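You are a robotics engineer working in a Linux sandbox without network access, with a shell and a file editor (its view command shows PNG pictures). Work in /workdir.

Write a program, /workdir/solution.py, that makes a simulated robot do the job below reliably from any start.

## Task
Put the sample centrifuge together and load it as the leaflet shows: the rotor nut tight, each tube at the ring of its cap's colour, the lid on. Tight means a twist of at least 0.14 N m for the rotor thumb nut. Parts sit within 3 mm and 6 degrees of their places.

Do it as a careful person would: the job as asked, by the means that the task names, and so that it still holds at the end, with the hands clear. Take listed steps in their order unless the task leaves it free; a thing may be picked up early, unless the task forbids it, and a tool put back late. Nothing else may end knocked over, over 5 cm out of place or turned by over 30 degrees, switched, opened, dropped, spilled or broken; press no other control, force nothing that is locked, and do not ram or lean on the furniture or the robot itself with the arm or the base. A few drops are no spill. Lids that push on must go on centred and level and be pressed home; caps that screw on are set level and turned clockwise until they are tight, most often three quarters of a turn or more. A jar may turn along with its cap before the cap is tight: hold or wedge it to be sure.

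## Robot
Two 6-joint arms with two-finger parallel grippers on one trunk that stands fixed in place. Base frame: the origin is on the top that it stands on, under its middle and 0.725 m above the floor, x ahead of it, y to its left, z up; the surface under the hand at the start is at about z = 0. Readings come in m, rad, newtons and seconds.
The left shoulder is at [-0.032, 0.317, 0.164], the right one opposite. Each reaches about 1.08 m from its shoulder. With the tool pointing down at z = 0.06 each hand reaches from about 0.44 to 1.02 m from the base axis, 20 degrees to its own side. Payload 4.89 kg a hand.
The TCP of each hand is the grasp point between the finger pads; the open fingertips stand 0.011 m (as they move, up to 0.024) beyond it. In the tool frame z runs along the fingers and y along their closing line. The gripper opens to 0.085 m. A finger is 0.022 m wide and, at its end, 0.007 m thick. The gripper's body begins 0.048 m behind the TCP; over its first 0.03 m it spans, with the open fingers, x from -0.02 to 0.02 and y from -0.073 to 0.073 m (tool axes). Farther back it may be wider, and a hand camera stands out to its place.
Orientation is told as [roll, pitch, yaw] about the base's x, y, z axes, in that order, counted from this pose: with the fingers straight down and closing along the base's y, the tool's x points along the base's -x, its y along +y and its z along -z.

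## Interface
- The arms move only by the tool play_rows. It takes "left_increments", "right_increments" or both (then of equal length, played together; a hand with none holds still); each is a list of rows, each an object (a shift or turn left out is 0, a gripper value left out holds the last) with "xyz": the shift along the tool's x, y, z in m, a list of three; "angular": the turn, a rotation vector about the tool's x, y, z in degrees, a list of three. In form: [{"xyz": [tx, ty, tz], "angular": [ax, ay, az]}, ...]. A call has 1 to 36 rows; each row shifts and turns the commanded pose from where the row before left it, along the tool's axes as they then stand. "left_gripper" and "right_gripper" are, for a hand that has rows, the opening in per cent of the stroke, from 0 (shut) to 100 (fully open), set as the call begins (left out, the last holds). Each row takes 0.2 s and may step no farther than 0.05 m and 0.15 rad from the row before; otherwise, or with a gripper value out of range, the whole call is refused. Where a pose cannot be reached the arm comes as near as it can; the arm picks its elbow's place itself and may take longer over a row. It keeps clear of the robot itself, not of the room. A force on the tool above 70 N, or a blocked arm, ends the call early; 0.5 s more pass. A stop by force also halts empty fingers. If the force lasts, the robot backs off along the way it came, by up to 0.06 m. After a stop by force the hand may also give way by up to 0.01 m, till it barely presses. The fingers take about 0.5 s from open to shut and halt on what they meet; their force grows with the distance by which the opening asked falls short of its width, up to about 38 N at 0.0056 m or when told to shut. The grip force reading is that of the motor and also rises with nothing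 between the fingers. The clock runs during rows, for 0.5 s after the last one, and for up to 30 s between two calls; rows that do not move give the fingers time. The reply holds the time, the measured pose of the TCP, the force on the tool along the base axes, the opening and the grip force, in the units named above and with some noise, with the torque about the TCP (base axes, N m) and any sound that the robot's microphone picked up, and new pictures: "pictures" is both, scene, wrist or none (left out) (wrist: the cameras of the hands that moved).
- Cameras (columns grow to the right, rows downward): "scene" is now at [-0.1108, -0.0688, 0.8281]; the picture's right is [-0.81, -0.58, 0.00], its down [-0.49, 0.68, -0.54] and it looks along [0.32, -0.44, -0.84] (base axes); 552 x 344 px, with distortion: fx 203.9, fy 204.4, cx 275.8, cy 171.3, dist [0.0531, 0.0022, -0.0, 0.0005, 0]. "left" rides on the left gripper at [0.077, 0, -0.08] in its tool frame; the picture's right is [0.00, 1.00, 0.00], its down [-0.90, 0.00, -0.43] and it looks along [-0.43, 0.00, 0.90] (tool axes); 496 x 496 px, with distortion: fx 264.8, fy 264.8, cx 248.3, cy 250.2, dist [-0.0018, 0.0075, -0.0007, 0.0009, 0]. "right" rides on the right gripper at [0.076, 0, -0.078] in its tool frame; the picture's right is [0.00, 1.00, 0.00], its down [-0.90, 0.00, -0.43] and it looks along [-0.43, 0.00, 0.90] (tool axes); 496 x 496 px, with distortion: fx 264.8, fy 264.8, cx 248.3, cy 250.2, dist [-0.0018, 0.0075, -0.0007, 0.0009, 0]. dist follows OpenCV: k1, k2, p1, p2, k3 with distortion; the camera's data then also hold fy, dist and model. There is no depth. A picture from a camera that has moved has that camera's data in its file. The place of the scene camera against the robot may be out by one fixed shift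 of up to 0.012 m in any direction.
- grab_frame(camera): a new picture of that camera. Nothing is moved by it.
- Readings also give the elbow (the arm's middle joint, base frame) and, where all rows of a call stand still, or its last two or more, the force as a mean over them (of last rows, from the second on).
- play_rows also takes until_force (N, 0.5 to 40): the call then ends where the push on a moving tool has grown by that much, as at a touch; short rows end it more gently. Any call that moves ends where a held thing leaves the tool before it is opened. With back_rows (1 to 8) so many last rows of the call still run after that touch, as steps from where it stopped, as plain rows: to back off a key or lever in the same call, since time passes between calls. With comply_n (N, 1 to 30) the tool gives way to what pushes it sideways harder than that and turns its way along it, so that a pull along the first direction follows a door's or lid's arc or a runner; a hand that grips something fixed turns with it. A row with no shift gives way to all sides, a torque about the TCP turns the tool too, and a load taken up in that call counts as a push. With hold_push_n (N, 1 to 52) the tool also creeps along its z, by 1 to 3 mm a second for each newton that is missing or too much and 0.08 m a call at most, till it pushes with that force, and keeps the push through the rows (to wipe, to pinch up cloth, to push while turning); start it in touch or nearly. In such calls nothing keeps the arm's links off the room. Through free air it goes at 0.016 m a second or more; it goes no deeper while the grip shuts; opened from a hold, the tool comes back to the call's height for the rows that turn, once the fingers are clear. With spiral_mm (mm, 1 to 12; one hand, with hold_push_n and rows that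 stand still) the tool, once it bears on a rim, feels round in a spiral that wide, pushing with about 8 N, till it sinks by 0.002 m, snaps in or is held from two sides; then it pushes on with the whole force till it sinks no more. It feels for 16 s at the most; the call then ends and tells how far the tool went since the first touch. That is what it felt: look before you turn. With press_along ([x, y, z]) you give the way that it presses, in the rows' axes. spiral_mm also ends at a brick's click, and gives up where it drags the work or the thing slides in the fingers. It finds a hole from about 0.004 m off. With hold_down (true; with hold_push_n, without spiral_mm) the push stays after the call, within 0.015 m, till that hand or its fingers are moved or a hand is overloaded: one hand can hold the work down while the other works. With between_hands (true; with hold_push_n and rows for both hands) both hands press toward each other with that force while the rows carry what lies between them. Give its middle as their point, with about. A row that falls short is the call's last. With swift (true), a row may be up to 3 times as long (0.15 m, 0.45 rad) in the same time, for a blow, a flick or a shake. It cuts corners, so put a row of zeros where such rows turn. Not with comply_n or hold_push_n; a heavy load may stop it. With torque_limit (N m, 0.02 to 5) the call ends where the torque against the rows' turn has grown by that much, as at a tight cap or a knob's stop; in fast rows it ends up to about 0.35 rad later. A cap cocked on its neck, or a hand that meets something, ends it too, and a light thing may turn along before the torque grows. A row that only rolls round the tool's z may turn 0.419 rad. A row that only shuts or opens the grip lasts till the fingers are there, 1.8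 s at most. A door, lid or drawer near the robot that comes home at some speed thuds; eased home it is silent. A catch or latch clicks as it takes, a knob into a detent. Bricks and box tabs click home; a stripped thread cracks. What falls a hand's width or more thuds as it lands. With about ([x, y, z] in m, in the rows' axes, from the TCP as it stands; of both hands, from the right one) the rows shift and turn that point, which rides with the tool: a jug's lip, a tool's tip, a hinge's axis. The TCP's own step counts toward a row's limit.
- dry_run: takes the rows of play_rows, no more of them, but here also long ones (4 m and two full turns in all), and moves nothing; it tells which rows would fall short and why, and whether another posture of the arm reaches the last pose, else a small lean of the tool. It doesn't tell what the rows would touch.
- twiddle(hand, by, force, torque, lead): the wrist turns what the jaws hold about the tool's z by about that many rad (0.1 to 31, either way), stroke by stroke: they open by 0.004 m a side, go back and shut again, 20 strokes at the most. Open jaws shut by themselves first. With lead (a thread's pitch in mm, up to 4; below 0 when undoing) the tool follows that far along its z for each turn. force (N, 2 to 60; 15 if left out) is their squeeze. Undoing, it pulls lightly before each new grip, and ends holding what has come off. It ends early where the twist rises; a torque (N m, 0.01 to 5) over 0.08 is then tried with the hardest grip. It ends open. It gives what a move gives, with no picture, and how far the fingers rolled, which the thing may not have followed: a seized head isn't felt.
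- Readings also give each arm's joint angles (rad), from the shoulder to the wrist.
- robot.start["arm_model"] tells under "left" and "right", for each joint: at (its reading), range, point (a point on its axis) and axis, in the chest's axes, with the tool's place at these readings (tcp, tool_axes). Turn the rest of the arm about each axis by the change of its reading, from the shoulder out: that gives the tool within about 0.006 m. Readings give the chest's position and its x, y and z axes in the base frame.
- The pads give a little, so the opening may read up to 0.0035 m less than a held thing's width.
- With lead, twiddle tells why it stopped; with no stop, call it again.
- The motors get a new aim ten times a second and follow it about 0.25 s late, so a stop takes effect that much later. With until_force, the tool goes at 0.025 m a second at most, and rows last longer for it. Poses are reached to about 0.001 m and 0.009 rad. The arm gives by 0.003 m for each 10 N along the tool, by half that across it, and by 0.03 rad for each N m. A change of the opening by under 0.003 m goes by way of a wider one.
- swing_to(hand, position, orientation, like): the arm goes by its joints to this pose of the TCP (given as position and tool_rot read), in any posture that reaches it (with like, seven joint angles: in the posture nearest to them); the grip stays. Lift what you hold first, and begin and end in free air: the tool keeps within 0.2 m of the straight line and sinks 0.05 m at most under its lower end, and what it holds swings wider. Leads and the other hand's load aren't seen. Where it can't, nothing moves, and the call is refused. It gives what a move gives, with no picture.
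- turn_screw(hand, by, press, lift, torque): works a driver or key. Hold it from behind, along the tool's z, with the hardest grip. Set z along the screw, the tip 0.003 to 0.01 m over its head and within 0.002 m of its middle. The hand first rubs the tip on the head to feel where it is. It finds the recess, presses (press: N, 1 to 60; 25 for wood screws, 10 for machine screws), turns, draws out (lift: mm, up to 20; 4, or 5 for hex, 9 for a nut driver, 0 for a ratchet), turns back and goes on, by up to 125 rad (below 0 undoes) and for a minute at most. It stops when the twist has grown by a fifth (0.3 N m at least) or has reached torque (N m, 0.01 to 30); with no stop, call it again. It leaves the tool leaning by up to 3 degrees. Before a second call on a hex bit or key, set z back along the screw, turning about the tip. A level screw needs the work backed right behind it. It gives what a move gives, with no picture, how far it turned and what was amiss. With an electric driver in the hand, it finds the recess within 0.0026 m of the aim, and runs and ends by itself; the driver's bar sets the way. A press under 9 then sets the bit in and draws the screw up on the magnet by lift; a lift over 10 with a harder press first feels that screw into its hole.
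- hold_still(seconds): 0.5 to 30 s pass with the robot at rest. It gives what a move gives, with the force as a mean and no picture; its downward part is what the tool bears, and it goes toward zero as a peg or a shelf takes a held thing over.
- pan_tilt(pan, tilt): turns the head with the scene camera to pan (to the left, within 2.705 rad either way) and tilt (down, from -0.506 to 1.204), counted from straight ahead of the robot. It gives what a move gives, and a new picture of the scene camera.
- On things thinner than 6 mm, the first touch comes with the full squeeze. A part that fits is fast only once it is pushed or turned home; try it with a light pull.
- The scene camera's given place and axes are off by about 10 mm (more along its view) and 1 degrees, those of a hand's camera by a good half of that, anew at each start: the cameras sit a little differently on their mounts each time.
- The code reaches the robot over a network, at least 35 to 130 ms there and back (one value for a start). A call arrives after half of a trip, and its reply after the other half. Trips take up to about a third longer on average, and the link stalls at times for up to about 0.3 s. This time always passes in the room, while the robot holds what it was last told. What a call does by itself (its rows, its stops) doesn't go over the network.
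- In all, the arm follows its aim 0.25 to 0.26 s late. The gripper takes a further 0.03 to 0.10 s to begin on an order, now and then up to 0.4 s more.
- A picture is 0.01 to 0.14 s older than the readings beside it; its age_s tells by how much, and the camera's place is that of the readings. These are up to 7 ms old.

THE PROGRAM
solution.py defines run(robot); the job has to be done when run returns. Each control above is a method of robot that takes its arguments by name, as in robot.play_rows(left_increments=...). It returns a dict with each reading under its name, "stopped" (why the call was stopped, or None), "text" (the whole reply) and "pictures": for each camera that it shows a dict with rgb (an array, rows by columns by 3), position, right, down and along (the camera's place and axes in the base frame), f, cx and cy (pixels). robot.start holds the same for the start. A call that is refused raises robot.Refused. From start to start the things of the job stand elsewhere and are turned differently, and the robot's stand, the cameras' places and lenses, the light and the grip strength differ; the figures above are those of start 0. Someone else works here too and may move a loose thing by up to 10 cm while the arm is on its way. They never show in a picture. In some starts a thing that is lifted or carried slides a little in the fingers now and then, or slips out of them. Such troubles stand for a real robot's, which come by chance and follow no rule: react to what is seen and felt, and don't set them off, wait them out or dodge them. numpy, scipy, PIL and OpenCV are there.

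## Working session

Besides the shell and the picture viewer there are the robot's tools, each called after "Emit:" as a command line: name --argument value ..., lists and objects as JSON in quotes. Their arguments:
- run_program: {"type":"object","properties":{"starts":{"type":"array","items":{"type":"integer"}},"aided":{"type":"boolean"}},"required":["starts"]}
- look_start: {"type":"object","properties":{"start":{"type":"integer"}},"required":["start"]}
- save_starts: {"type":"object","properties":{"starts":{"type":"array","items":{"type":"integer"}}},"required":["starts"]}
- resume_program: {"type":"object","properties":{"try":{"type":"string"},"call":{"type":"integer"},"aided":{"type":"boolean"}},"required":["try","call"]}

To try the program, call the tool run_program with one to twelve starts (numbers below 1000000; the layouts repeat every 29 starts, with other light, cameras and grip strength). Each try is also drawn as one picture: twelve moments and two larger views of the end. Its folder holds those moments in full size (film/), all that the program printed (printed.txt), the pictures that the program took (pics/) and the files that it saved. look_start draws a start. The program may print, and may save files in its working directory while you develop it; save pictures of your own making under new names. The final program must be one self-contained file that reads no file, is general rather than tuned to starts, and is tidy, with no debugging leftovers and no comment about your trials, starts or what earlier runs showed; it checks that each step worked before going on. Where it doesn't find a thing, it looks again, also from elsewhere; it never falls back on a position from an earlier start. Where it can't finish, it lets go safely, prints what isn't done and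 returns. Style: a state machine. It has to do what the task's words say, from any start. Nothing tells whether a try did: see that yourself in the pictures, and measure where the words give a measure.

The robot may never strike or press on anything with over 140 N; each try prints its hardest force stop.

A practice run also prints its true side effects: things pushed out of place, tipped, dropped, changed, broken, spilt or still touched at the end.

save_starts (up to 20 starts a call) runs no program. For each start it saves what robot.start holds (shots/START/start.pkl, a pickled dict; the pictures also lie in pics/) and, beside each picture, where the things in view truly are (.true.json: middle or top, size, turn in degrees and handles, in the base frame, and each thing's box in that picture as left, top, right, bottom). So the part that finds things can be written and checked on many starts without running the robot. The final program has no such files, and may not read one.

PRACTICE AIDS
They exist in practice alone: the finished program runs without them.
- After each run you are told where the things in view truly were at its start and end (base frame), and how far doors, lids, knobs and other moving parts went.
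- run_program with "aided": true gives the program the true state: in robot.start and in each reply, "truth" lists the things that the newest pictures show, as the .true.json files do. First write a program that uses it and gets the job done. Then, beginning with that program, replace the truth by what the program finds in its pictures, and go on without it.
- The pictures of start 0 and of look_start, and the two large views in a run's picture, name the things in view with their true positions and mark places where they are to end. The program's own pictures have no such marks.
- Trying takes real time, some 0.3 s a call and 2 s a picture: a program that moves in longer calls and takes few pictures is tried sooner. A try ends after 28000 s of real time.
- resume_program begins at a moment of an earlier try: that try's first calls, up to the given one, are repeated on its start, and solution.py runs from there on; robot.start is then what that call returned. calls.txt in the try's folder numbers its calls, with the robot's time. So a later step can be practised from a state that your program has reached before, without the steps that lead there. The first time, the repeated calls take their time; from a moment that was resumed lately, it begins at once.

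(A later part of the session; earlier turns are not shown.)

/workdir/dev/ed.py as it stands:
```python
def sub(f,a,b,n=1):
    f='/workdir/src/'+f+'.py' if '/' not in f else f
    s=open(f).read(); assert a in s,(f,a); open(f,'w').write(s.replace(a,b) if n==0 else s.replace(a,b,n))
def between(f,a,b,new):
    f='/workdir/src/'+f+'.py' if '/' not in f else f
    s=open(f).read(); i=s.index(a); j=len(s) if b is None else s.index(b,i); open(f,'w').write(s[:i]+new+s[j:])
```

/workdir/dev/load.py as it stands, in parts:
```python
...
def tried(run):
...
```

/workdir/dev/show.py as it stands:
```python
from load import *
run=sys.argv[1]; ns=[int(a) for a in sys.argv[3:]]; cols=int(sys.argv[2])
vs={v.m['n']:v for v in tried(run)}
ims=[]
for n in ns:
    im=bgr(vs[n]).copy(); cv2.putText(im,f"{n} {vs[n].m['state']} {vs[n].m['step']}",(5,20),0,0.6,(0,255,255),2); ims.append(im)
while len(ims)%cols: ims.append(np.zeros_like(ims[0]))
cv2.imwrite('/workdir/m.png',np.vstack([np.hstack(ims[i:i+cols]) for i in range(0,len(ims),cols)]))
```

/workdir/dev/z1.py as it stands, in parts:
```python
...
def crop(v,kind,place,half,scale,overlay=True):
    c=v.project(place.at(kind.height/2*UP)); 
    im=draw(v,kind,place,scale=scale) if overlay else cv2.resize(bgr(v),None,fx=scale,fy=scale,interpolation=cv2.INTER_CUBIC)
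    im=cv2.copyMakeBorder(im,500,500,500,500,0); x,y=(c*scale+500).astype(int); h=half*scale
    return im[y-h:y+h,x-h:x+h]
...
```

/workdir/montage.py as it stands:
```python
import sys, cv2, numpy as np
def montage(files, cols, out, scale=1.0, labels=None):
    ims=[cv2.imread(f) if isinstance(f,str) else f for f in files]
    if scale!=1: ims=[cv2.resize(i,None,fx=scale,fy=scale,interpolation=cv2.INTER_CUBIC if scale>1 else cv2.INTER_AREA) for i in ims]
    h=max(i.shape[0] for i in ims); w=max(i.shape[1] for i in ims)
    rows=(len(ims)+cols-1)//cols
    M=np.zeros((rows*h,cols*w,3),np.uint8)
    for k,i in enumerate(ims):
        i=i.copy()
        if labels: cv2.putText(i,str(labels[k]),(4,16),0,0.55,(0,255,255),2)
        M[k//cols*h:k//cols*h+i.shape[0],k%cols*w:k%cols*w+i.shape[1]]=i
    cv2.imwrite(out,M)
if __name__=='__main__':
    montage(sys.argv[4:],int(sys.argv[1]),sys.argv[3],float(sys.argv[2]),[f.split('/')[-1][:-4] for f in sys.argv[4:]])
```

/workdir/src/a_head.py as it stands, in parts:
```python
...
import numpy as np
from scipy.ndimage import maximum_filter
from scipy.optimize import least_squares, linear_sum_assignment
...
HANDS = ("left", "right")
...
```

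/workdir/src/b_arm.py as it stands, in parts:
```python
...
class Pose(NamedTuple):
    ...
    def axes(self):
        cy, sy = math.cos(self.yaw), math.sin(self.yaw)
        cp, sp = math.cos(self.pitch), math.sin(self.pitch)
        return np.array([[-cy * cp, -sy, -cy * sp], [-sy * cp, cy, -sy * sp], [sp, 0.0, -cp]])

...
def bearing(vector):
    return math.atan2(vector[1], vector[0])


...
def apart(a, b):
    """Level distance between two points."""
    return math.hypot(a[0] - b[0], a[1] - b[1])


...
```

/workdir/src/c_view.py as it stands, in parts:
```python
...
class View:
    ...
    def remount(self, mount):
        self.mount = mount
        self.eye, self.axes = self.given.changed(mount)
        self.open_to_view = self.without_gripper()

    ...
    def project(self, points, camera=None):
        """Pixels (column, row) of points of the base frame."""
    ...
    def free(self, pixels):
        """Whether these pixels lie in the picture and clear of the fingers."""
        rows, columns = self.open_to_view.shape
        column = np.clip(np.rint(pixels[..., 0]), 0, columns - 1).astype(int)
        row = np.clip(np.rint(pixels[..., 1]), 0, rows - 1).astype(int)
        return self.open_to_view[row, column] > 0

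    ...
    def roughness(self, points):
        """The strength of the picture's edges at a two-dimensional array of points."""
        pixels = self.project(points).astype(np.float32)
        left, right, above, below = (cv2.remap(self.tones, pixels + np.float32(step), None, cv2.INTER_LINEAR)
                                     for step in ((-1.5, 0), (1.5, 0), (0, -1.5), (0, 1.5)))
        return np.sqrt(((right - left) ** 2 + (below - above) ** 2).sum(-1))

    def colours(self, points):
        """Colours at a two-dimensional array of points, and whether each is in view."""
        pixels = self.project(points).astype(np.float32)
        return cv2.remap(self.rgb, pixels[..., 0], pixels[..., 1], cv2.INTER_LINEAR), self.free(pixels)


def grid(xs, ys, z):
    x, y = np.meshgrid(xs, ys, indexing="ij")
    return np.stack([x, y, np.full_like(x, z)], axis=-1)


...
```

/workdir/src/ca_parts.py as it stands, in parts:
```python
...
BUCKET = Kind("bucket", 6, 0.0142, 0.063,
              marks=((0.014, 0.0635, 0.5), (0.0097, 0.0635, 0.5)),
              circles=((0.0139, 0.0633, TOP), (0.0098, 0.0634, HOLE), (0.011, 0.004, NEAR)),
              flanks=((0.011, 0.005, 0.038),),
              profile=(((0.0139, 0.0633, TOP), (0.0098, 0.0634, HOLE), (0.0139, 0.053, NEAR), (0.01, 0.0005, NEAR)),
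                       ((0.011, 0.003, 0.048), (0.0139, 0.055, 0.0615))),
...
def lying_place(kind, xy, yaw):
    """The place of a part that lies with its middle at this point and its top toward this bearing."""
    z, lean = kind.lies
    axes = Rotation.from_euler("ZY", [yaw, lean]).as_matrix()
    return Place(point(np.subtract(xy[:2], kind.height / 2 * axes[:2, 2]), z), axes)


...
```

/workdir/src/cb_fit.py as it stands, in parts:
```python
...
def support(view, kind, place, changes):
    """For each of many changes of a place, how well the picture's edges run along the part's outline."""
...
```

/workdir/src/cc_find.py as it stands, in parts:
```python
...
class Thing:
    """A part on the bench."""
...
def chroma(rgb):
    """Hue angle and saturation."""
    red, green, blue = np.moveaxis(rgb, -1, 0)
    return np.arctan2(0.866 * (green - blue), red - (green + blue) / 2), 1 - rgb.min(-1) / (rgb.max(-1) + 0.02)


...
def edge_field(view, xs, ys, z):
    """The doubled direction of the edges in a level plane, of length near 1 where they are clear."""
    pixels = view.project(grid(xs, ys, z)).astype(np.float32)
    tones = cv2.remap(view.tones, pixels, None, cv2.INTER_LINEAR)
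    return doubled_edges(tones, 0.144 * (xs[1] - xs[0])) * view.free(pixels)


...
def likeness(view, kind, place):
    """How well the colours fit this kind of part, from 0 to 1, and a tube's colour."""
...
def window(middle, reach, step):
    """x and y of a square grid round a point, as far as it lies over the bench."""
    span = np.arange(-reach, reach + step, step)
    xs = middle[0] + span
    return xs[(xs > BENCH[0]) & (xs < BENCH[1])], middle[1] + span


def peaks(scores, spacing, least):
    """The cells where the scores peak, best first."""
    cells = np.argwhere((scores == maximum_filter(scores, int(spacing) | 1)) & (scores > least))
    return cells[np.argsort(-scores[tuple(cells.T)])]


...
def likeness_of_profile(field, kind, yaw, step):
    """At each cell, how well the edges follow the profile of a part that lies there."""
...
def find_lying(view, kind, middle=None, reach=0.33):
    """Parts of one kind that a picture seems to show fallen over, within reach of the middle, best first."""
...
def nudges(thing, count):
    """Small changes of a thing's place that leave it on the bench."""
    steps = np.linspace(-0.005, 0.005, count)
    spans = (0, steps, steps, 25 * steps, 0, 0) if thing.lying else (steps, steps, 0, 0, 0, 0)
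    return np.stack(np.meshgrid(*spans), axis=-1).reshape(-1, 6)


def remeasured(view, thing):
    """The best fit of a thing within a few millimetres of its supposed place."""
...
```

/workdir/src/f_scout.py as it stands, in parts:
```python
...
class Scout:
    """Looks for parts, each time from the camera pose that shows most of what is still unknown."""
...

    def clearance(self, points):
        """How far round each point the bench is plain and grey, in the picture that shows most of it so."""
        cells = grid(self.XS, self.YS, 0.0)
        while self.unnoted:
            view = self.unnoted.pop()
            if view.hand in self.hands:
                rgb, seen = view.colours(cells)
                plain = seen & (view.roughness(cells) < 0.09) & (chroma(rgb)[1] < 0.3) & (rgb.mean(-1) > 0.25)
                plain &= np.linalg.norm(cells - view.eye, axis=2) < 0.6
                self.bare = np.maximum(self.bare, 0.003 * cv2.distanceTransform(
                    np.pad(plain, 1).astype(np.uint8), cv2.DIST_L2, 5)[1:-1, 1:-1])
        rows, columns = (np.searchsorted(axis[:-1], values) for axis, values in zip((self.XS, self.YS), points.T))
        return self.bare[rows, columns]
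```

View /workdir/runs/025_start70/film.png

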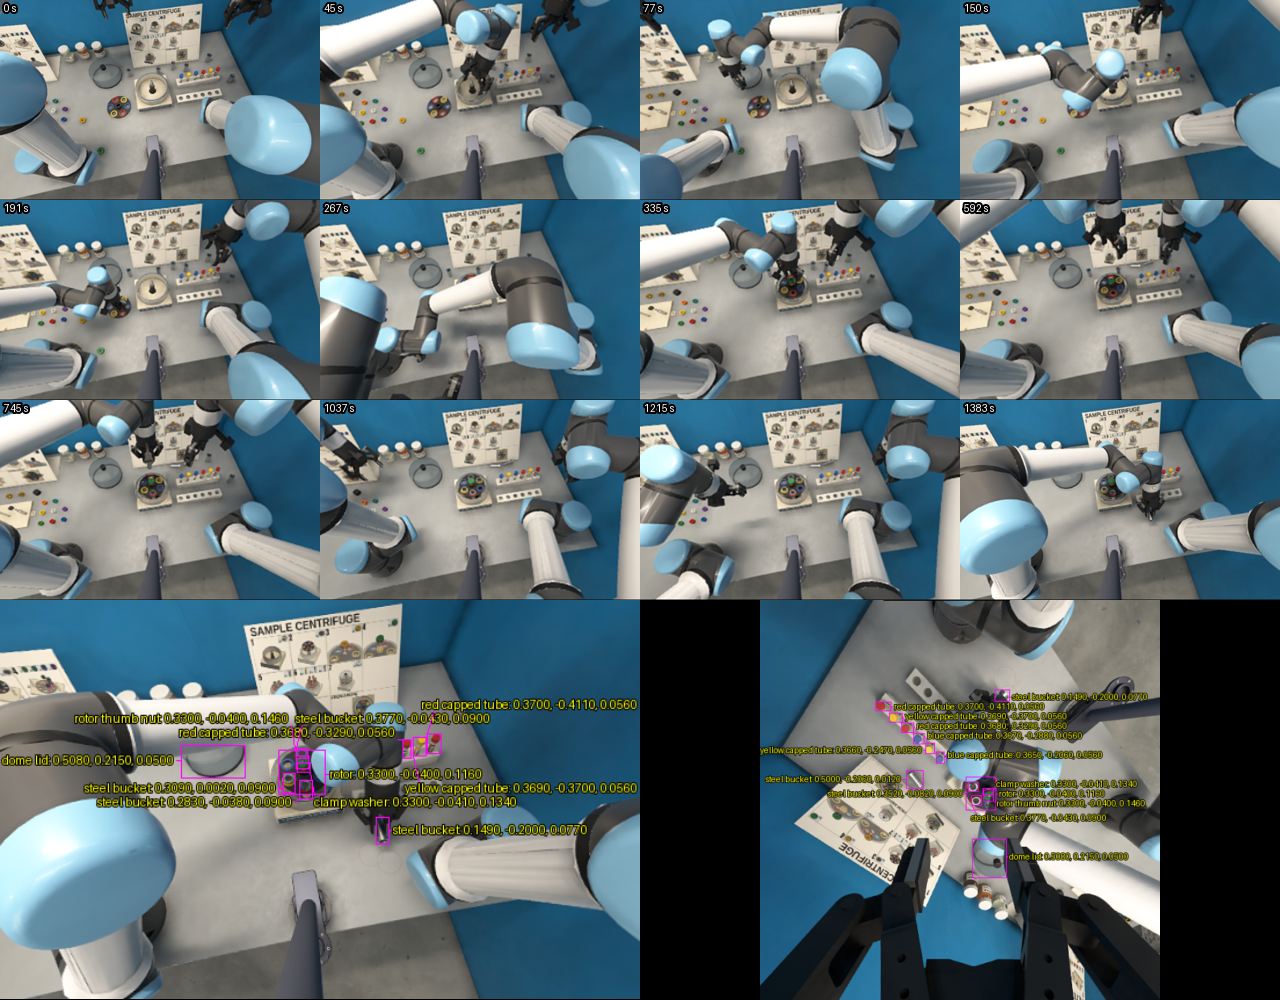

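```bash
cd /workdir/dev; cat load.py z1.py | head -60; python3 - <<'EOF'
from load import *
vs=tried('025_start70')
for v in vs:
    if v.m['n']>133 and v.m['state'] in('search','inspect','approach','set_down'):
        px=v.project(np.array([[0.5,-0.206,0.012],[0.508,-0.291,0.012]]))
        print(v.m['n'],v.m['state'][:3],np.round(px).astype(int).ravel(), v.free(px)*1, end=' | ')
EOF
python3 show.py 025_start70 3 136 148 307 313 325 331; sed -n '360,395p' ../runs/025_start70/log.txt | grep 'until_force' | cut -c1-250
```

```text
import pickle,glob,sys,os
for f in sorted(glob.glob('/workdir/src/[a-z]*_*.py')): exec(compile(open(f).read(),f,'exec'))
sys.path.insert(0,'/workdir')
from montage import montage
np.set_printoptions(precision=4,suppress=True,linewidth=160)
def surveys():
    for f in sorted(glob.glob('/workdir/runs/00[89]_start*/log.pkl'),key=lambda f:int(f.split('start')[1].split('/')[0])):
        log,T,wall=pickle.load(open(f,'rb'))
        yield int(f.split('start')[1].split('/')[0]),[(h,View(p,camera_of(p),tool=Place(*tool),opening=op)) for h,p,tool,op,tr in log],T,wall
def bgr(v): return np.clip((v.rgb if hasattr(v,'rgb') else v)[...,::-1]*128,0,255).astype(np.uint8)
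def tried(run):
    d=glob.glob(f'/workdir/runs/{run}')[0]; out=[]; lens={}
    files=sorted((f for f in glob.glob(d+'/pics/*.png') if not os.path.basename(f).startswith('000') and 'scene' not in f),key=lambda f:int(os.path.basename(f).split('_')[0]))
    ms=[m for m in pickle.load(open(d+'/views.pkl','rb')) if m['n']]
    import json
    pos=[np.array(json.load(open(f[:-4]+'.json'))['position']) for f in files]; k=-1
    for m in ms:
        k=next(j for j in range(k+1,len(files)) if np.abs(pos[j]-m['picture']['position']).max()<3e-4); f=files[k]
        tool=Place(*m['tool'])
        if 'given' not in m: lens.setdefault(m['hand'],camera_of(m['picture']).within(tool))
        v=View(dict(m['picture'],rgb=cv2.imread(f)[...,::-1]),Place(*m['given']) if 'given' in m else lens[m['hand']].carried_by(tool),m['mount'],tool,m['opening'],m['hand'],m['screens']); v.m=m; v.file=f; out.append(v)
    if lens:
        mf=d+'/mounts.pkl'
        if not os.path.exists(mf):
            ms={}
            for h in HANDS:
                c=[v for v in out if v.hand==h and v.m['state']=='calibrate'][-6:]
                t=[t for v in c for t in v.m['truth'] if t['name']=='rotor'][0]
                ms[h]=mount_from(c,Place.upright(t['centre'],0))
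            pickle.dump(ms,open(mf,'wb'))
        ms=pickle.load(open(mf,'rb'))
        for v in out: v.remount(ms[v.hand])
    return out
def draw(v,kind,place,im=None,col=(0,255,0),scale=1):
    im=cv2.resize(bgr(v),None,fx=scale,fy=scale,interpolation=cv2.INTER_CUBIC) if im is None else im
    pts,_=outline(kind,(v.eye-place.origin)@place.axes)
    for u in v.project(place.at(pts)): cv2.circle(im,tuple(np.rint((u+.5)*scale-.5).astype(int).tolist()),0 if scale<2 else 1,col,-1)
    return im
from load import *
def crop(v,kind,place,half,scale,overlay=True):
    c=v.project(place.at(kind.height/2*UP)); 
    im=draw(v,kind,place,scale=scale) if overlay else cv2.resize(bgr(v),None,fx=scale,fy=scale,interpolation=cv2.INTER_CUBIC)
    im=cv2.copyMakeBorder(im,500,500,500,500,0); x,y=(c*scale+500).astype(int); h=half*scale
    return im[y-h:y+h,x-h:x+h]
if __name__=='__main__':
    rows=[[],[]]
    for run in ('020_start9','021_start2','021_start3','021_start23'):
        vs=tried(run)
        a=[v for v in vs if v.m['state']=='approach' and v.m['step']=='nut'][-1]
        c=[v for v in vs if v.m['state']=='carry' and v.m['step']=='nut'][0]
        rows[0].append(crop(a,NUT,Place(*a.m['thing']),45,4,False))
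        rows[1].append(crop(c,NUT,Place(*c.m['held']).carried_by(Place(*c.tool)),60,3))
    cv2.imwrite('/workdir/m.png',np.vstack([np.hstack(r) for r in rows]))
136 sea [255 184 316 178] [1 1] | 138 sea [163 145 201  92] [1 1] | 141 sea [336 246 378 282] [1 1] | 143 sea [ 73 246 105 201] [1 1] | 146 sea [214 356 172 326] [1 0] | 148 app [311 272 223 279] [1 1] | 151 sea [197 235 189 175] [1 1] | 153 sea [162 226 113 188] [1 1] | 156 sea [318  87 364  29] [1 1] | 159 sea [194 440 163 474] [0 0] | 162 sea [176 179 239 173] [1 1] | 165 app [ -87 -260 -327 -587] [0 0] | 181 app [388 175 504 163] [1 0] | 196 app [507 160 395 197] [0 1] | 212 app [712 117 569 210] [0 0] | 228 ins [399 318 494 310] [1 0] | 230 ins [ 86 163 -19 172] [1 0] | 232 ins [421 333 517 325] [1 0] | 234 ins [ 80 156 -14 165] [1 0] | 237 sea [125 301 113 244] [0 1] | 239 sea [153 480 124 513] [0 0] | 241 sea [371 238 372 296] [1 0] | 243 sea [348 565 351 602] [0 0] | 245 sea [120 410  67 416] [0 0] | 248 sea [645 100 727  89] [0 0] | 251 sea [323 176 387 169] [1 1] | 254 sea [ 79 358  67 309] [0 1] | 256 sea [712 167 798 157] [0 0] | 259 sea [246  96 314  88] [1 1] | 262 ins [1401   87 1510   76] [0 0] | 264 ins [-762  348 -846  356] [0 0] | 266 sea [592 -12 680 -29] [0 0] | 268 sea [254 315 208 280] [1 1] | 270 sea [352 519 354 558] [0 0] | 272 sea [248 402 198 406] [1 1] | 275 sea [324 176 388 169] [1 1] | 278 sea [166 529 140 556] [0 0] | 280 sea [ 79 360  66 311] [0 1] | 282 sea [104 271  52 234] [1 1] | 284 sea [470 173 535 166] [1 0] | 287 sea [719 166 809 155] [0 0] | 289 ins [1293  172 1403  159] [0 0] | 291 ins [-780  280 -875  291] [0 0] | 293 sea [595 -10 684 -28] [0 0] | 295 sea [258 316 215 282] [1 1] | 298 sea [373 237 374 295] [1 0] | 300 sea [351 519 353 558] [0 0] | 302 sea [136 300 126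 246] [1 1] | 304 sea [322 175 386 168] [1 1] | 307 app [244 447 256 320] [0 1] | 313 app [235 426 247 298] [0 1] | 319 app [264 168 252 283] [1 1] | 325 app [257   5 239 197] [0 1] | 331 set [  274 -1233   735 -1155] [0 0] |     #308 r 16 {'until_force': 5} p[ 0.5077 -0.2853  0.047 ] r[-0.004  0.681  1.766] w0.0477 F[-0.4, 1.0, -0.2] e[ 2.3 -2.6 19.8] stopped in row 13 (right hand): the force on the tool changed by as much as was asked; the commanded pose now lies on the
    #314 l 16 {'until_force': 5} p[ 0.5064 -0.2866  0.0388] r[0.    0.518 1.765] w0.048 F[0.6, 0.1, 0.3] e[ 1.3 -0.  10.9] stopped in row 15 (left hand): the force on the tool changed by as much as was asked; the commanded pose now lies on the row's 
    #320 r 16 {'until_force': 5} p[ 0.506  -0.2872  0.0332] r[ 0.004  0.264 -1.375] w0.0477 F[-0.5, 0.0, 0.4] e[0.3 0.2 5.7] stopped in row 16 (right hand): the force on the tool changed by as much as was asked; the commanded pose now lies on the row
```

View /workdir/m.png

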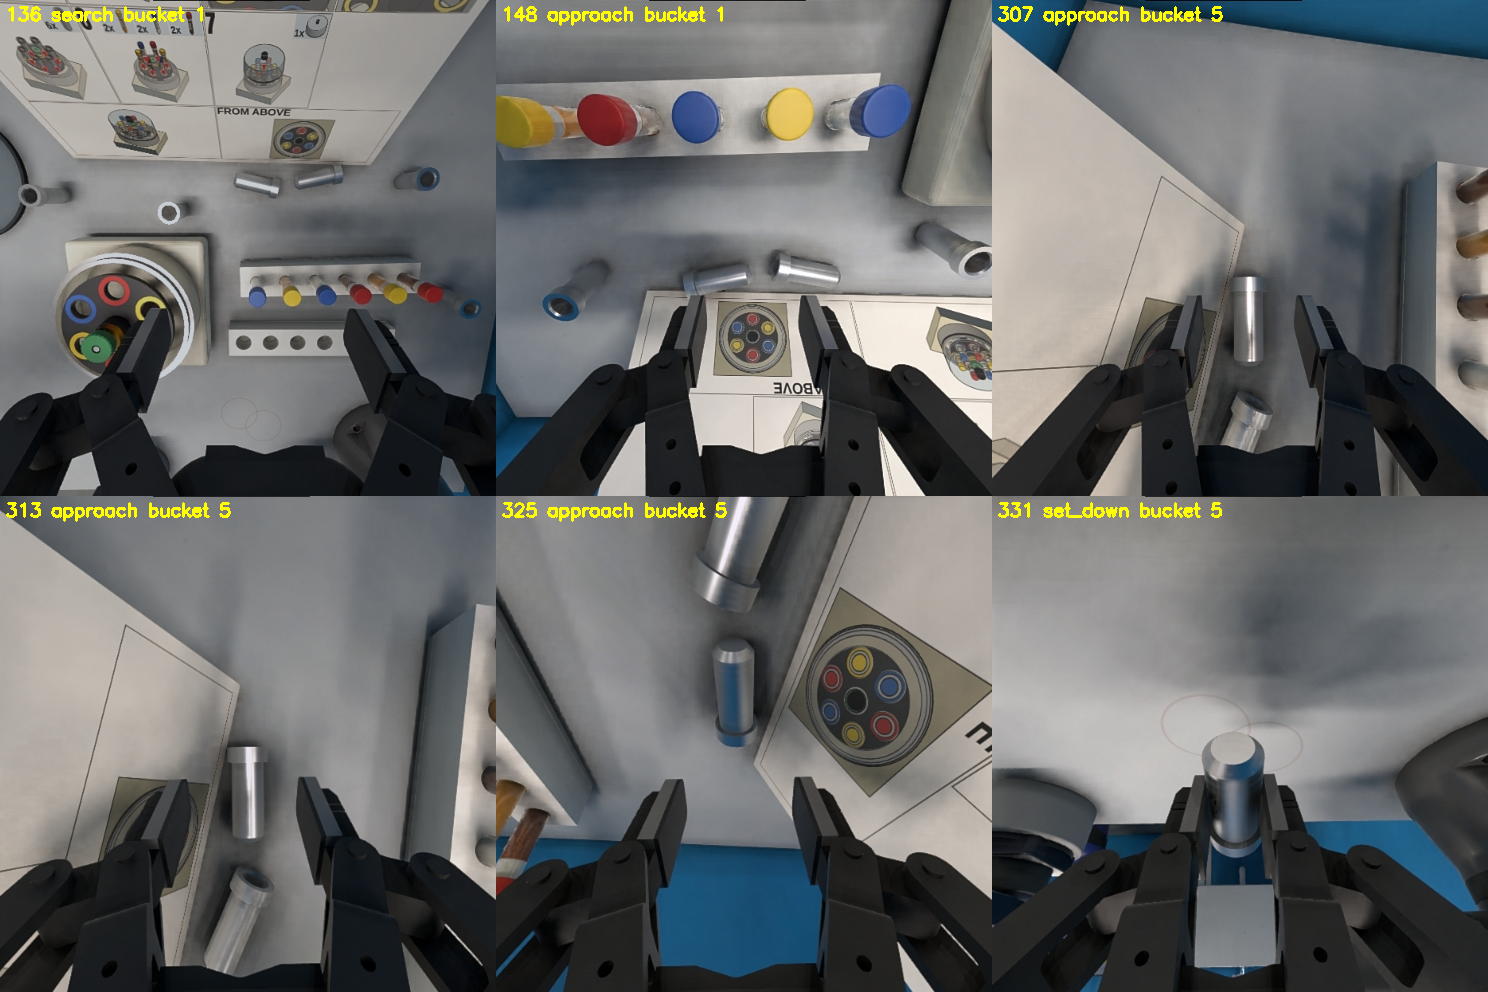

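```bash
cd /workdir/dev; cat > t40.py <<'EOF'
from load import *
import time
vs={v.m['n']:v for v in tried('025_start70')}
T=[(0.5,-0.206),(0.508,-0.291)]
for n in (136,138,141,143,151,153,156,162,251,259,268,275,295,302,304):
    v=vs[n]; t0=time.time(); F=find_lying(v,BUCKET)
    kind=BUCKET; step=0.0014
    xs, ys = window(v.eye, 0.33 + kind.height / 2, step)
    field = edge_field(v, xs, ys, kind.radius); yaws = np.radians(np.arange(0, 360, 7.5))
    scores = np.array([likeness_of_profile(field, kind, yaw, step) for yaw in yaws]); P=peaks(scores.max(axis=0), 9, 0.2)
    rk=[[(k,round(float(scores[:,i,j].max()),2)) for k,(i,j) in enumerate(P) if apart((xs[i],ys[j]),t)<0.012][:2] for t in T]
    print(n,np.round(v.eye,2),len(P),rk,[(*np.round(f.xy,3).tolist(),round(bearing(f.place.axes[:,2]),2),round(float(f.score),2)) for f in F][:4])
EOF
python3 t40.py
```

```text
136 [ 0.48 -0.2   0.4 ] 501 [[(83, 0.34), (413, 0.22)], [(115, 0.31), (163, 0.29)]] [(0.453, -0.108, 3.08, 0.5), (0.566, -0.259, 1.53, 0.5), (0.367, 0.009, 0.01, 0.42), (0.352, 0.009, 0.07, 0.31)]
138 [ 0.37 -0.24  0.4 ] 508 [[(111, 0.31), (333, 0.24)], [(89, 0.32), (101, 0.31)]] [(0.275, -0.041, -2.19, 0.56), (0.558, -0.255, 1.57, 0.5), (0.296, -0.028, 3.13, 0.47), (0.266, 0.007, 2.1, 0.47)]
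141 [ 0.46 -0.07  0.38] 534 [[(57, 0.35), (208, 0.27)], [(65, 0.35)]] [(0.55, -0.296, -3.05, 0.57), (0.447, -0.099, 3.13, 0.38)]
143 [ 0.37 -0.44  0.4 ] 393 [[(92, 0.3)], [(22, 0.39), (69, 0.33)]] [(0.556, -0.253, 1.8, 0.63), (0.575, -0.242, 1.63, 0.6), (0.567, -0.229, 0.16, 0.53), (0.373, -0.413, -1.55, 0.35)]
151 [ 0.42 -0.26  0.4 ] 432 [[(97, 0.34)], [(93, 0.34), (215, 0.26)]] [(0.553, -0.264, -1.66, 0.69), (0.554, -0.255, 1.66, 0.57), (0.371, 0.033, 0.07, 0.54), (0.564, -0.253, 1.65, 0.54)]
153 [ 0.38 -0.15  0.4 ] 543 [[(4, 0.44)], [(46, 0.38), (98, 0.34)]] [(0.395, -0.006, -0.01, 0.51), (0.383, -0.001, 0.24, 0.45), (0.276, 0.044, 1.08, 0.26)]
156 [ 0.47 -0.04  0.4 ] 504 [[(70, 0.34), (91, 0.32)], [(140, 0.3), (404, 0.22)]] [(0.322, 0.021, 1.06, 0.69), (0.266, -0.091, -3.08, 0.42), (0.276, -0.103, -1.74, 0.38)]
162 [ 0.47 -0.3   0.38] 454 [[(92, 0.33), (98, 0.33)], [(48, 0.37)]] [(0.5, -0.206, -1.8, 1.04), (0.553, -0.253, 1.75, 0.56), (0.462, -0.086, -1.52, 0.33), (0.462, -0.088, 1.58, 0.32)]
251 [ 0.47 -0.1   0.38] 505 [[(261, 0.26)], [(45, 0.37)]] [(0.508, -0.291, -1.37, 0.88), (0.262, 0.039, 3.06, 0.45), (0.217, -0.027, 2.17, 0.45), (0.57, -0.275, -1.92, 0.36)]
259 [ 0.37 -0.2   0.38] 435 [[(196, 0.27)], [(146, 0.3), (158, 0.29)]] [(0.275, -0.046, 0.93, 0.48), (0.576, -0.271, -1.78, 0.45), (0.56, -0.266, -1.69, 0.42)]
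268 [ 0.39 -0.33  0.38] 399 [[(158, 0.28), (216, 0.25)], [(13, 0.4)]] [(0.562, -0.238, -2.95, 0.39), (0.562, -0.233, -2.98, 0.39)]
275 [ 0.47 -0.1   0.38] 512 [[(146, 0.3), (258, 0.26)], [(6, 0.44), (75, 0.34)]] [(0.508, -0.291, -1.36, 0.79), (0.216, -0.027, 2.17, 0.51), (0.261, 0.041, 3.02, 0.47), (0.301, -0.086, -1.6, 0.4)]
295 [ 0.38 -0.35  0.4 ] 417 [[(97, 0.3), (137, 0.27)], [(6, 0.41), (24, 0.39)]] [(0.556, -0.252, 1.79, 0.75), (0.508, -0.292, -1.41, 0.69), (0.5, -0.207, -1.79, 0.66), (0.562, -0.232, -2.97, 0.52)]
302 [ 0.32 -0.36  0.4 ] 464 [[(221, 0.27), (237, 0.26)], [(1, 0.46), (65, 0.34)]] [(0.509, -0.291, -1.38, 0.89), (0.558, -0.251, 1.82, 0.72), (0.573, -0.248, 1.82, 0.66), (0.577, -0.256, -1.5, 0.54)]
304 [ 0.47 -0.1   0.38] 525 [[(210, 0.28), (223, 0.27)], [(16, 0.41), (91, 0.33)]] [(0.508, -0.291, -1.36, 0.88), (0.261, 0.04, 3.01, 0.45), (0.218, -0.026, 2.14, 0.45), (0.569, -0.275, -1.81, 0.41)]
```

```bash
cd /workdir/dev; cat > t41.py <<'EOF'
from load import *
def bare_from(vs):
    sc=Scout.__new__(Scout); sc.hands=list(HANDS); sc.bare=np.zeros((len(Scout.XS),len(Scout.YS)),np.float32); sc.unnoted=list(vs); sc.clearance(np.zeros((1,2))); return sc
if __name__=='__main__':
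    ims=[]
    for run,n in (('025_start70',133),('025_start59',170),('025_start62',170)):
        vs=tried(run); last={h:[v for v in vs if v.hand==h][-1].mount for h in HANDS}
        for v in vs: v.remount(last[v.hand])
        sc=bare_from([v for v in vs if v.m['n']<n and v.m['state'] in('locate','calibrate','measure','survey','search','approach')])
        im=np.clip(sc.bare*3000+40*(sc.bare>0),0,255).astype(np.uint8)[::-1,::-1]
        ims.append(cv2.resize(im,None,fx=2,fy=2,interpolation=0))
    cv2.imwrite('/workdir/m.png',np.vstack(ims))
EOF
python3 t41.py
```

```text
(no output)
```

View /workdir/m.png

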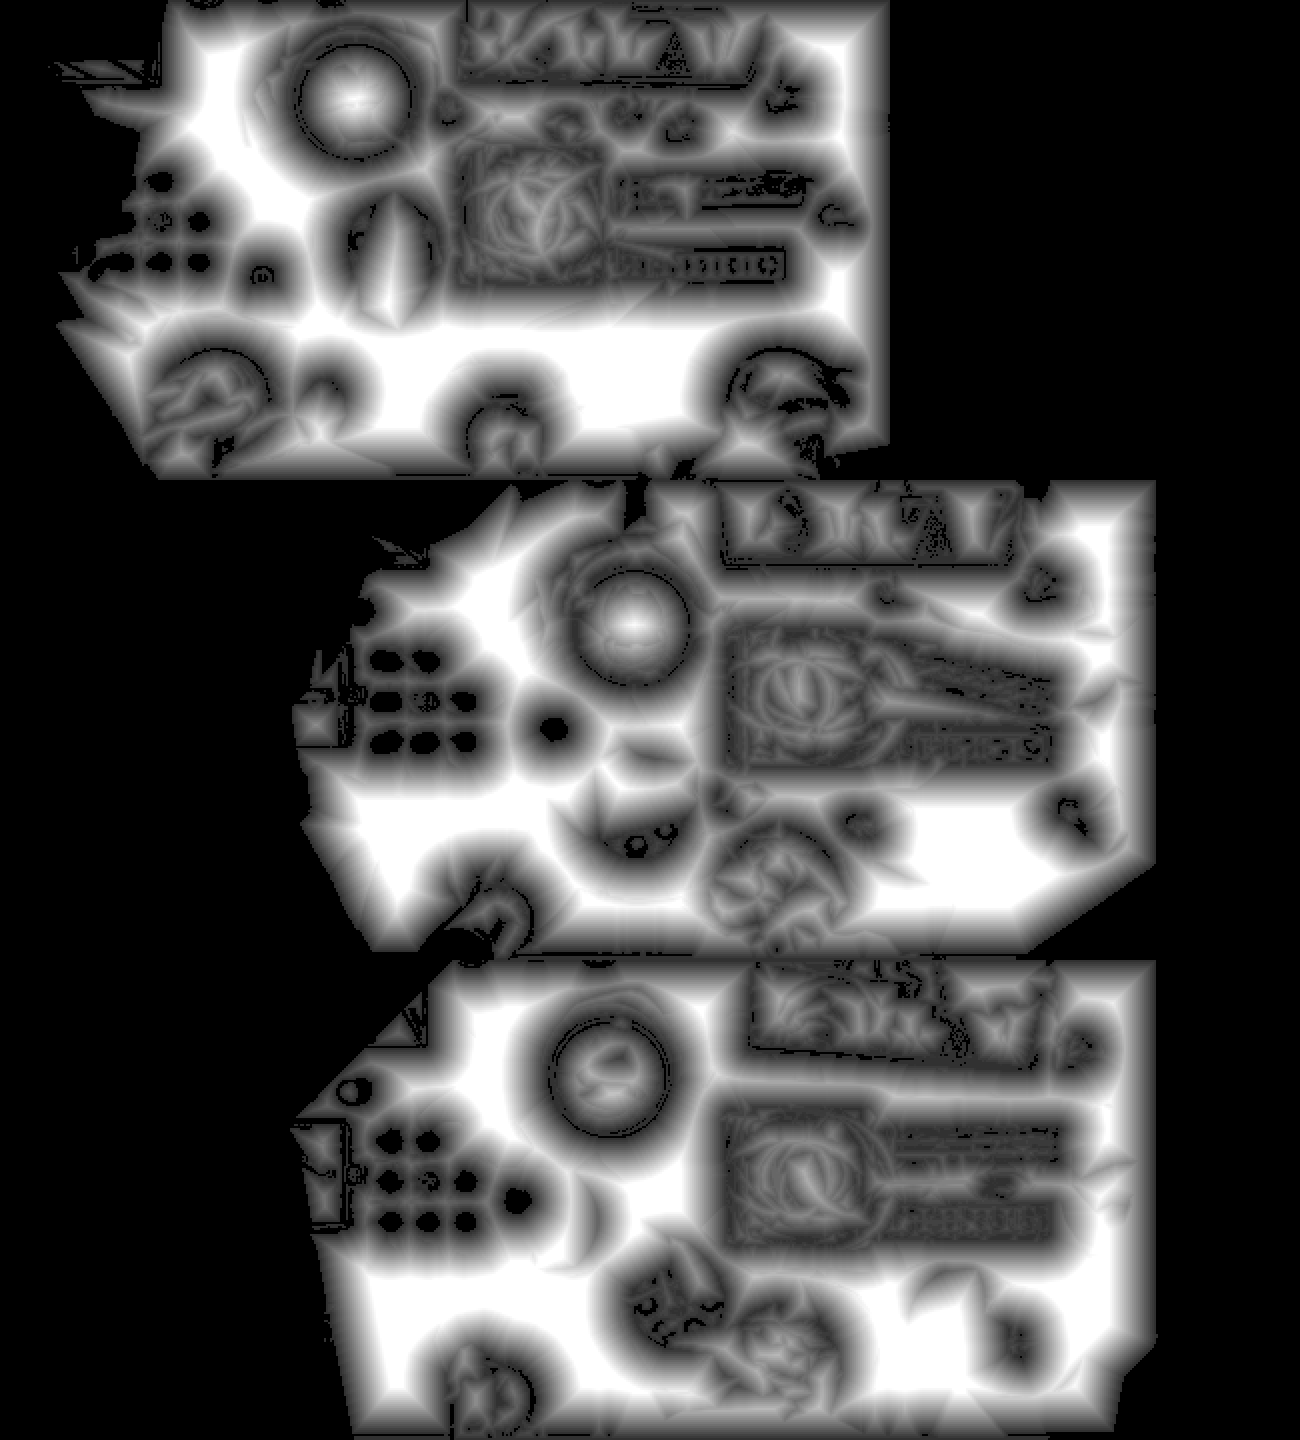

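```bash
cd /workdir/dev; cat > e41.py <<'EOF'
from ed import *
between('f_scout','    def clearance(self, points):',None,'''    def clearance(self, points):
        """How far round each point the bench is bare, in the picture that shows most of it so.

        The bench is what is plain and grey, and all of a piece over a wide area.
        """
        while self.unnoted:
            view, cells = self.unnoted.pop(), grid(self.XS, self.YS, 0.0)
            if view.hand in self.hands:
                rgb, seen = view.colours(cells)
                plain = seen & (view.roughness(cells) < 0.09) & (chroma(rgb)[1] < 0.3) & (rgb.mean(-1) > 0.25)
                plain &= np.linalg.norm(cells - view.eye, axis=2) < 0.6
                free = 0.003 * distance_transform_edt(np.pad(plain, 1))[1:-1, 1:-1]
                pieces, _ = label(free > 0.005)
                bench = (np.bincount(pieces.ravel()) > 0.012 / 0.003 ** 2)[pieces] & (pieces > 0)
                self.bare = np.maximum(self.bare, free * maximum_filter(bench, 3))
        rows, columns = (np.searchsorted(axis[:-1], points[..., i]) for i, axis in enumerate((self.XS, self.YS)))
        return self.bare[rows, columns]
''')
sub('a_head','from scipy.ndimage import maximum_filter','from scipy.ndimage import distance_transform_edt, label, maximum_filter')
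EOF
python3 e41.py; python3 t41.py; python3 -c "
import cv2; im=cv2.imread('/workdir/m.png'); cv2.imwrite('/workdir/m.png',cv2.resize(im,None,fx=.7,fy=.7,interpolation=cv2.INTER_AREA))"
```

```text
(no output)
```

View /workdir/m.png

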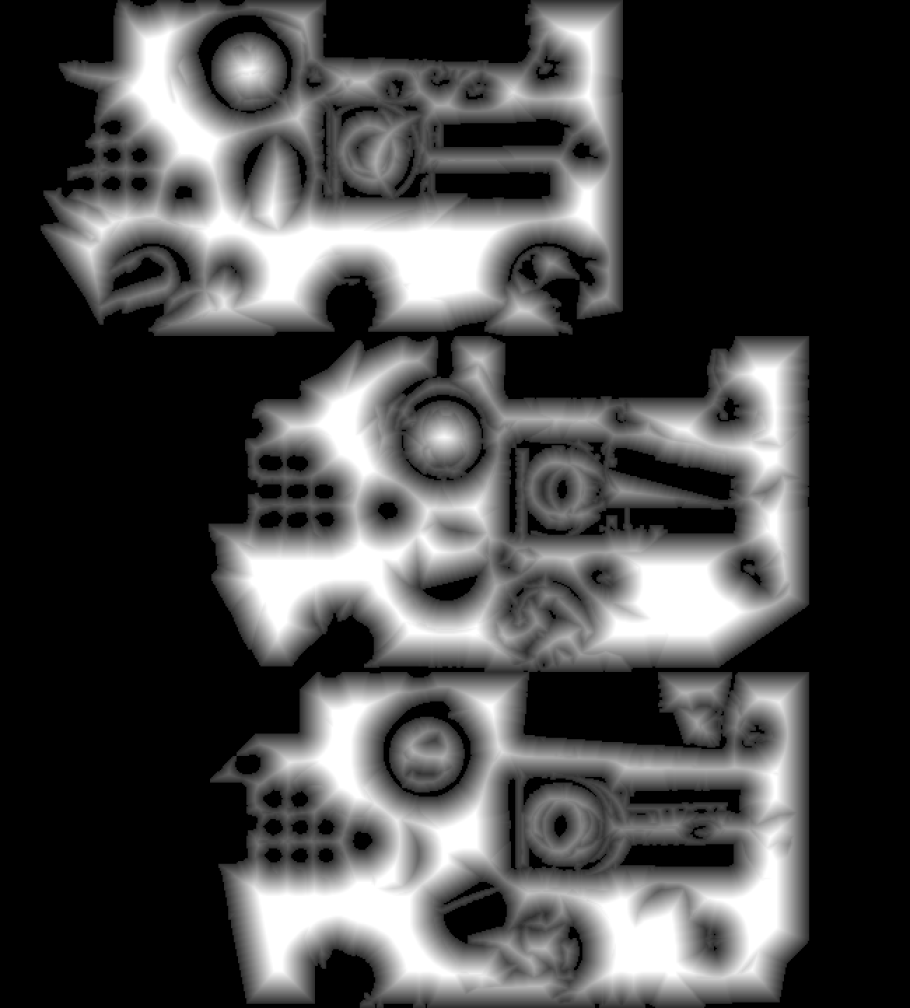

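```bash
cd /workdir/dev; cat > t42.py <<'EOF'
from t41 import *
import time
def stage(v,kind,sc,base,T,verbose=False):
    step=0.0014
    xs, ys = window(v.eye, 0.33 + kind.height / 2, step)
    field = edge_field(v, xs, ys, kind.radius); yaws = np.radians(np.arange(0, 360, 7.5))
    g=grid(xs,ys,0.0)
    prior=cv2.blur(((sc.clearance(g)>0)&(np.abs(g[...,:2]-base).max(-1)>0.095)).astype(np.float32),(15,15))
    scores = np.array([likeness_of_profile(field, kind, yaw, step) for yaw in yaws]); S=scores.max(0)*np.clip(prior/0.5,0,1); P=peaks(S, 9, 0.2)
    rk=[[k for k,(i,j) in enumerate(P) if apart((xs[i],ys[j]),t)<0.012][:1] for t in T]
    guesses=[]
    for i, j in P[:100]:
        for yaw in yaws[scores[:, i, j].argmax()] + np.array([0, math.pi]):
            place = lying_place(kind, (xs[i], ys[j]), yaw)
            like, colour = likeness(v, kind, place)
            if like > 0.5:
                guess = Thing(kind, place, like, colour)
                guesses.append((support(v, kind, place, nudges(guess, 7)).max(), guess))
    guesses.sort(key=lambda e:-e[0])
    r2=[[(k,round(float(s),2)) for k,(s,g) in enumerate(guesses) if apart(g.xy,t)<0.012][:2] for t in T]
    res=[(remeasured(v,g),g) for s,g in guesses[:12]]
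    out=sorted([(round(float(r.match),2),'T' if min(apart(Thing(kind,r.place,1).xy,t) for t in T)<0.004 else (*np.round(g.xy,2).tolist(),)) for r,g in res],key=lambda e:-e[0])
    print(v.m['n'],len(P),rk,r2,out[:5])
if __name__=='__main__':
    vs=tried('025_start70'); last={h:[v for v in vs if v.hand==h][-1].mount for h in HANDS}
    for v in vs: v.remount(last[v.hand])
    sc=bare_from([v for v in vs if v.m['n']<133 and v.m['state'] in('locate','calibrate','measure','survey','search','approach')])
    vs={v.m['n']:v for v in vs}
    for n in (136,138,141,143,151,153,156,162,251,259,268,275,295,302,304): stage(vs[n],BUCKET,sc,(0.33,-0.04),[(0.5,-0.206),(0.508,-0.291)])
EOF
python3 t42.py
cat > t43.py <<'EOF'
from z1 import *
vs={v.m['n']:v for v in tried('025_start70')}
A=lying_place(BUCKET,(0.5,-0.206),-1.8); B=lying_place(BUCKET,(0.508,-0.2915),-1.38)
cv2.imwrite('/workdir/m.png',np.vstack([np.hstack([crop(vs[n],BUCKET,p,35,4,o) for n in (136,141,151,153,162)]) for p in (A,B) for o in (False,True)]))
EOF
python3 t43.py
```

```text
136 233 [[29], [43]] [[(16, 0.34), (24, 0.31)], [(12, 0.36), (13, 0.35)]] [(0.55, (0.45, -0.11)), (0.55, (0.48, 0.09)), (0.48, (0.48, 0.09)), (0.46, (0.35, -0.21)), (0.46, (0.46, -0.1))]
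138 227 [[30], [22]] [[(13, 0.29), (15, 0.29)], [(7, 0.31), (9, 0.31)]] [(0.49, 'T'), (0.49, 'T'), (0.46, (0.09, -0.4)), (0.39, (0.33, -0.55)), (0.39, (0.37, -0.2))]
141 215 [[7], [8]] [[(11, 0.31), (39, 0.24)], [(4, 0.34), (8, 0.32)]] [(0.7, 'T'), (0.49, (0.45, -0.1)), (0.49, (0.52, -0.29)), (0.42, (0.34, -0.34)), (0.42, (0.49, 0.09))]
143 211 [[45], [12]] [[(1, 0.42), (34, 0.29)], [(11, 0.33), (13, 0.32)]] [(0.48, (0.26, -0.17)), (0.44, 'T'), (0.43, (0.5, -0.29)), (0.42, (0.32, -0.36)), (0.41, (0.46, -0.09))]
151 193 [[21], [19]] [[(8, 0.32), (32, 0.26)], [(9, 0.32), (15, 0.3)]] [(0.85, 'T'), (0.62, (0.45, -0.07)), (0.61, (0.51, -0.29)), (0.54, (0.46, -0.09)), (0.51, (0.36, -0.19))]
153 271 [[0], [6]] [[(4, 0.4), (78, 0.22)], [(5, 0.39), (16, 0.3)]] [(0.88, 'T'), (0.72, 'T'), (0.47, (0.51, -0.42)), (0.46, (0.3, 0.06)), (0.45, (0.45, -0.11))]
156 254 [[10], [38]] [[(56, 0.24), (58, 0.23)], [(0, 0.38), (2, 0.37)]] [(0.81, (0.51, -0.29)), (0.58, 'T'), (0.58, (0.45, -0.1)), (0.57, (0.44, -0.1)), (0.49, (0.49, 0.09))]
162 207 [[30], [12]] [[(2, 0.41), (4, 0.4)], [(17, 0.31), (18, 0.3)]] [(0.82, 'T'), (0.52, 'T'), (0.49, (0.46, -0.06)), (0.47, (0.36, -0.18)), (0.46, (0.46, -0.09))]
251 230 [[95], [9]] [[(30, 0.27), (93, 0.2)], [(0, 0.43), (5, 0.35)]] [(0.74, 'T'), (0.52, (0.22, -0.02)), (0.5, 'T'), (0.46, (0.52, -0.3)), (0.45, (0.22, -0.02))]
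259 220 [[68], [45]] [[(32, 0.25), (55, 0.22)], [(4, 0.37), (8, 0.34)]] [(0.63, 'T'), (0.63, 'T'), (0.42, (0.35, 0.07)), (0.42, (0.29, 0.06)), (0.4, (0.29, 0.08))]
268 181 [[65], [2]] [[(1, 0.36), (3, 0.34)], [(2, 0.34), (58, 0.23)]] [(0.68, 'T'), (0.53, 'T'), (0.44, 'T'), (0.43, (0.36, -0.17)), (0.43, (0.5, -0.21))]
275 227 [[45], [2]] [[(33, 0.27), (82, 0.21)], [(1, 0.44), (5, 0.37)]] [(0.71, 'T'), (0.69, 'T'), (0.56, (0.22, -0.02)), (0.53, (0.34, -0.34)), (0.48, (0.34, -0.34))]
295 181 [[40], [4]] [[(0, 0.4), (1, 0.4)], [(3, 0.34), (4, 0.33)]] [(0.65, 'T'), (0.63, 'T'), (0.63, 'T'), (0.62, 'T'), (0.44, (0.49, -0.21))]
302 233 [[82], [1]] [[(7, 0.32), (12, 0.3)], [(0, 0.41), (6, 0.33)]] [(0.75, 'T'), (0.64, 'T'), (0.56, (0.5, -0.29)), (0.53, (0.32, -0.18)), (0.53, (0.31, -0.18))]
304 239 [[63], [5]] [[(25, 0.27), (93, 0.2)], [(1, 0.43), (7, 0.35)]] [(0.74, 'T'), (0.58, 'T'), (0.52, (0.22, -0.02)), (0.48, (0.22, -0.01)), (0.47, (0.34, -0.33))]
```

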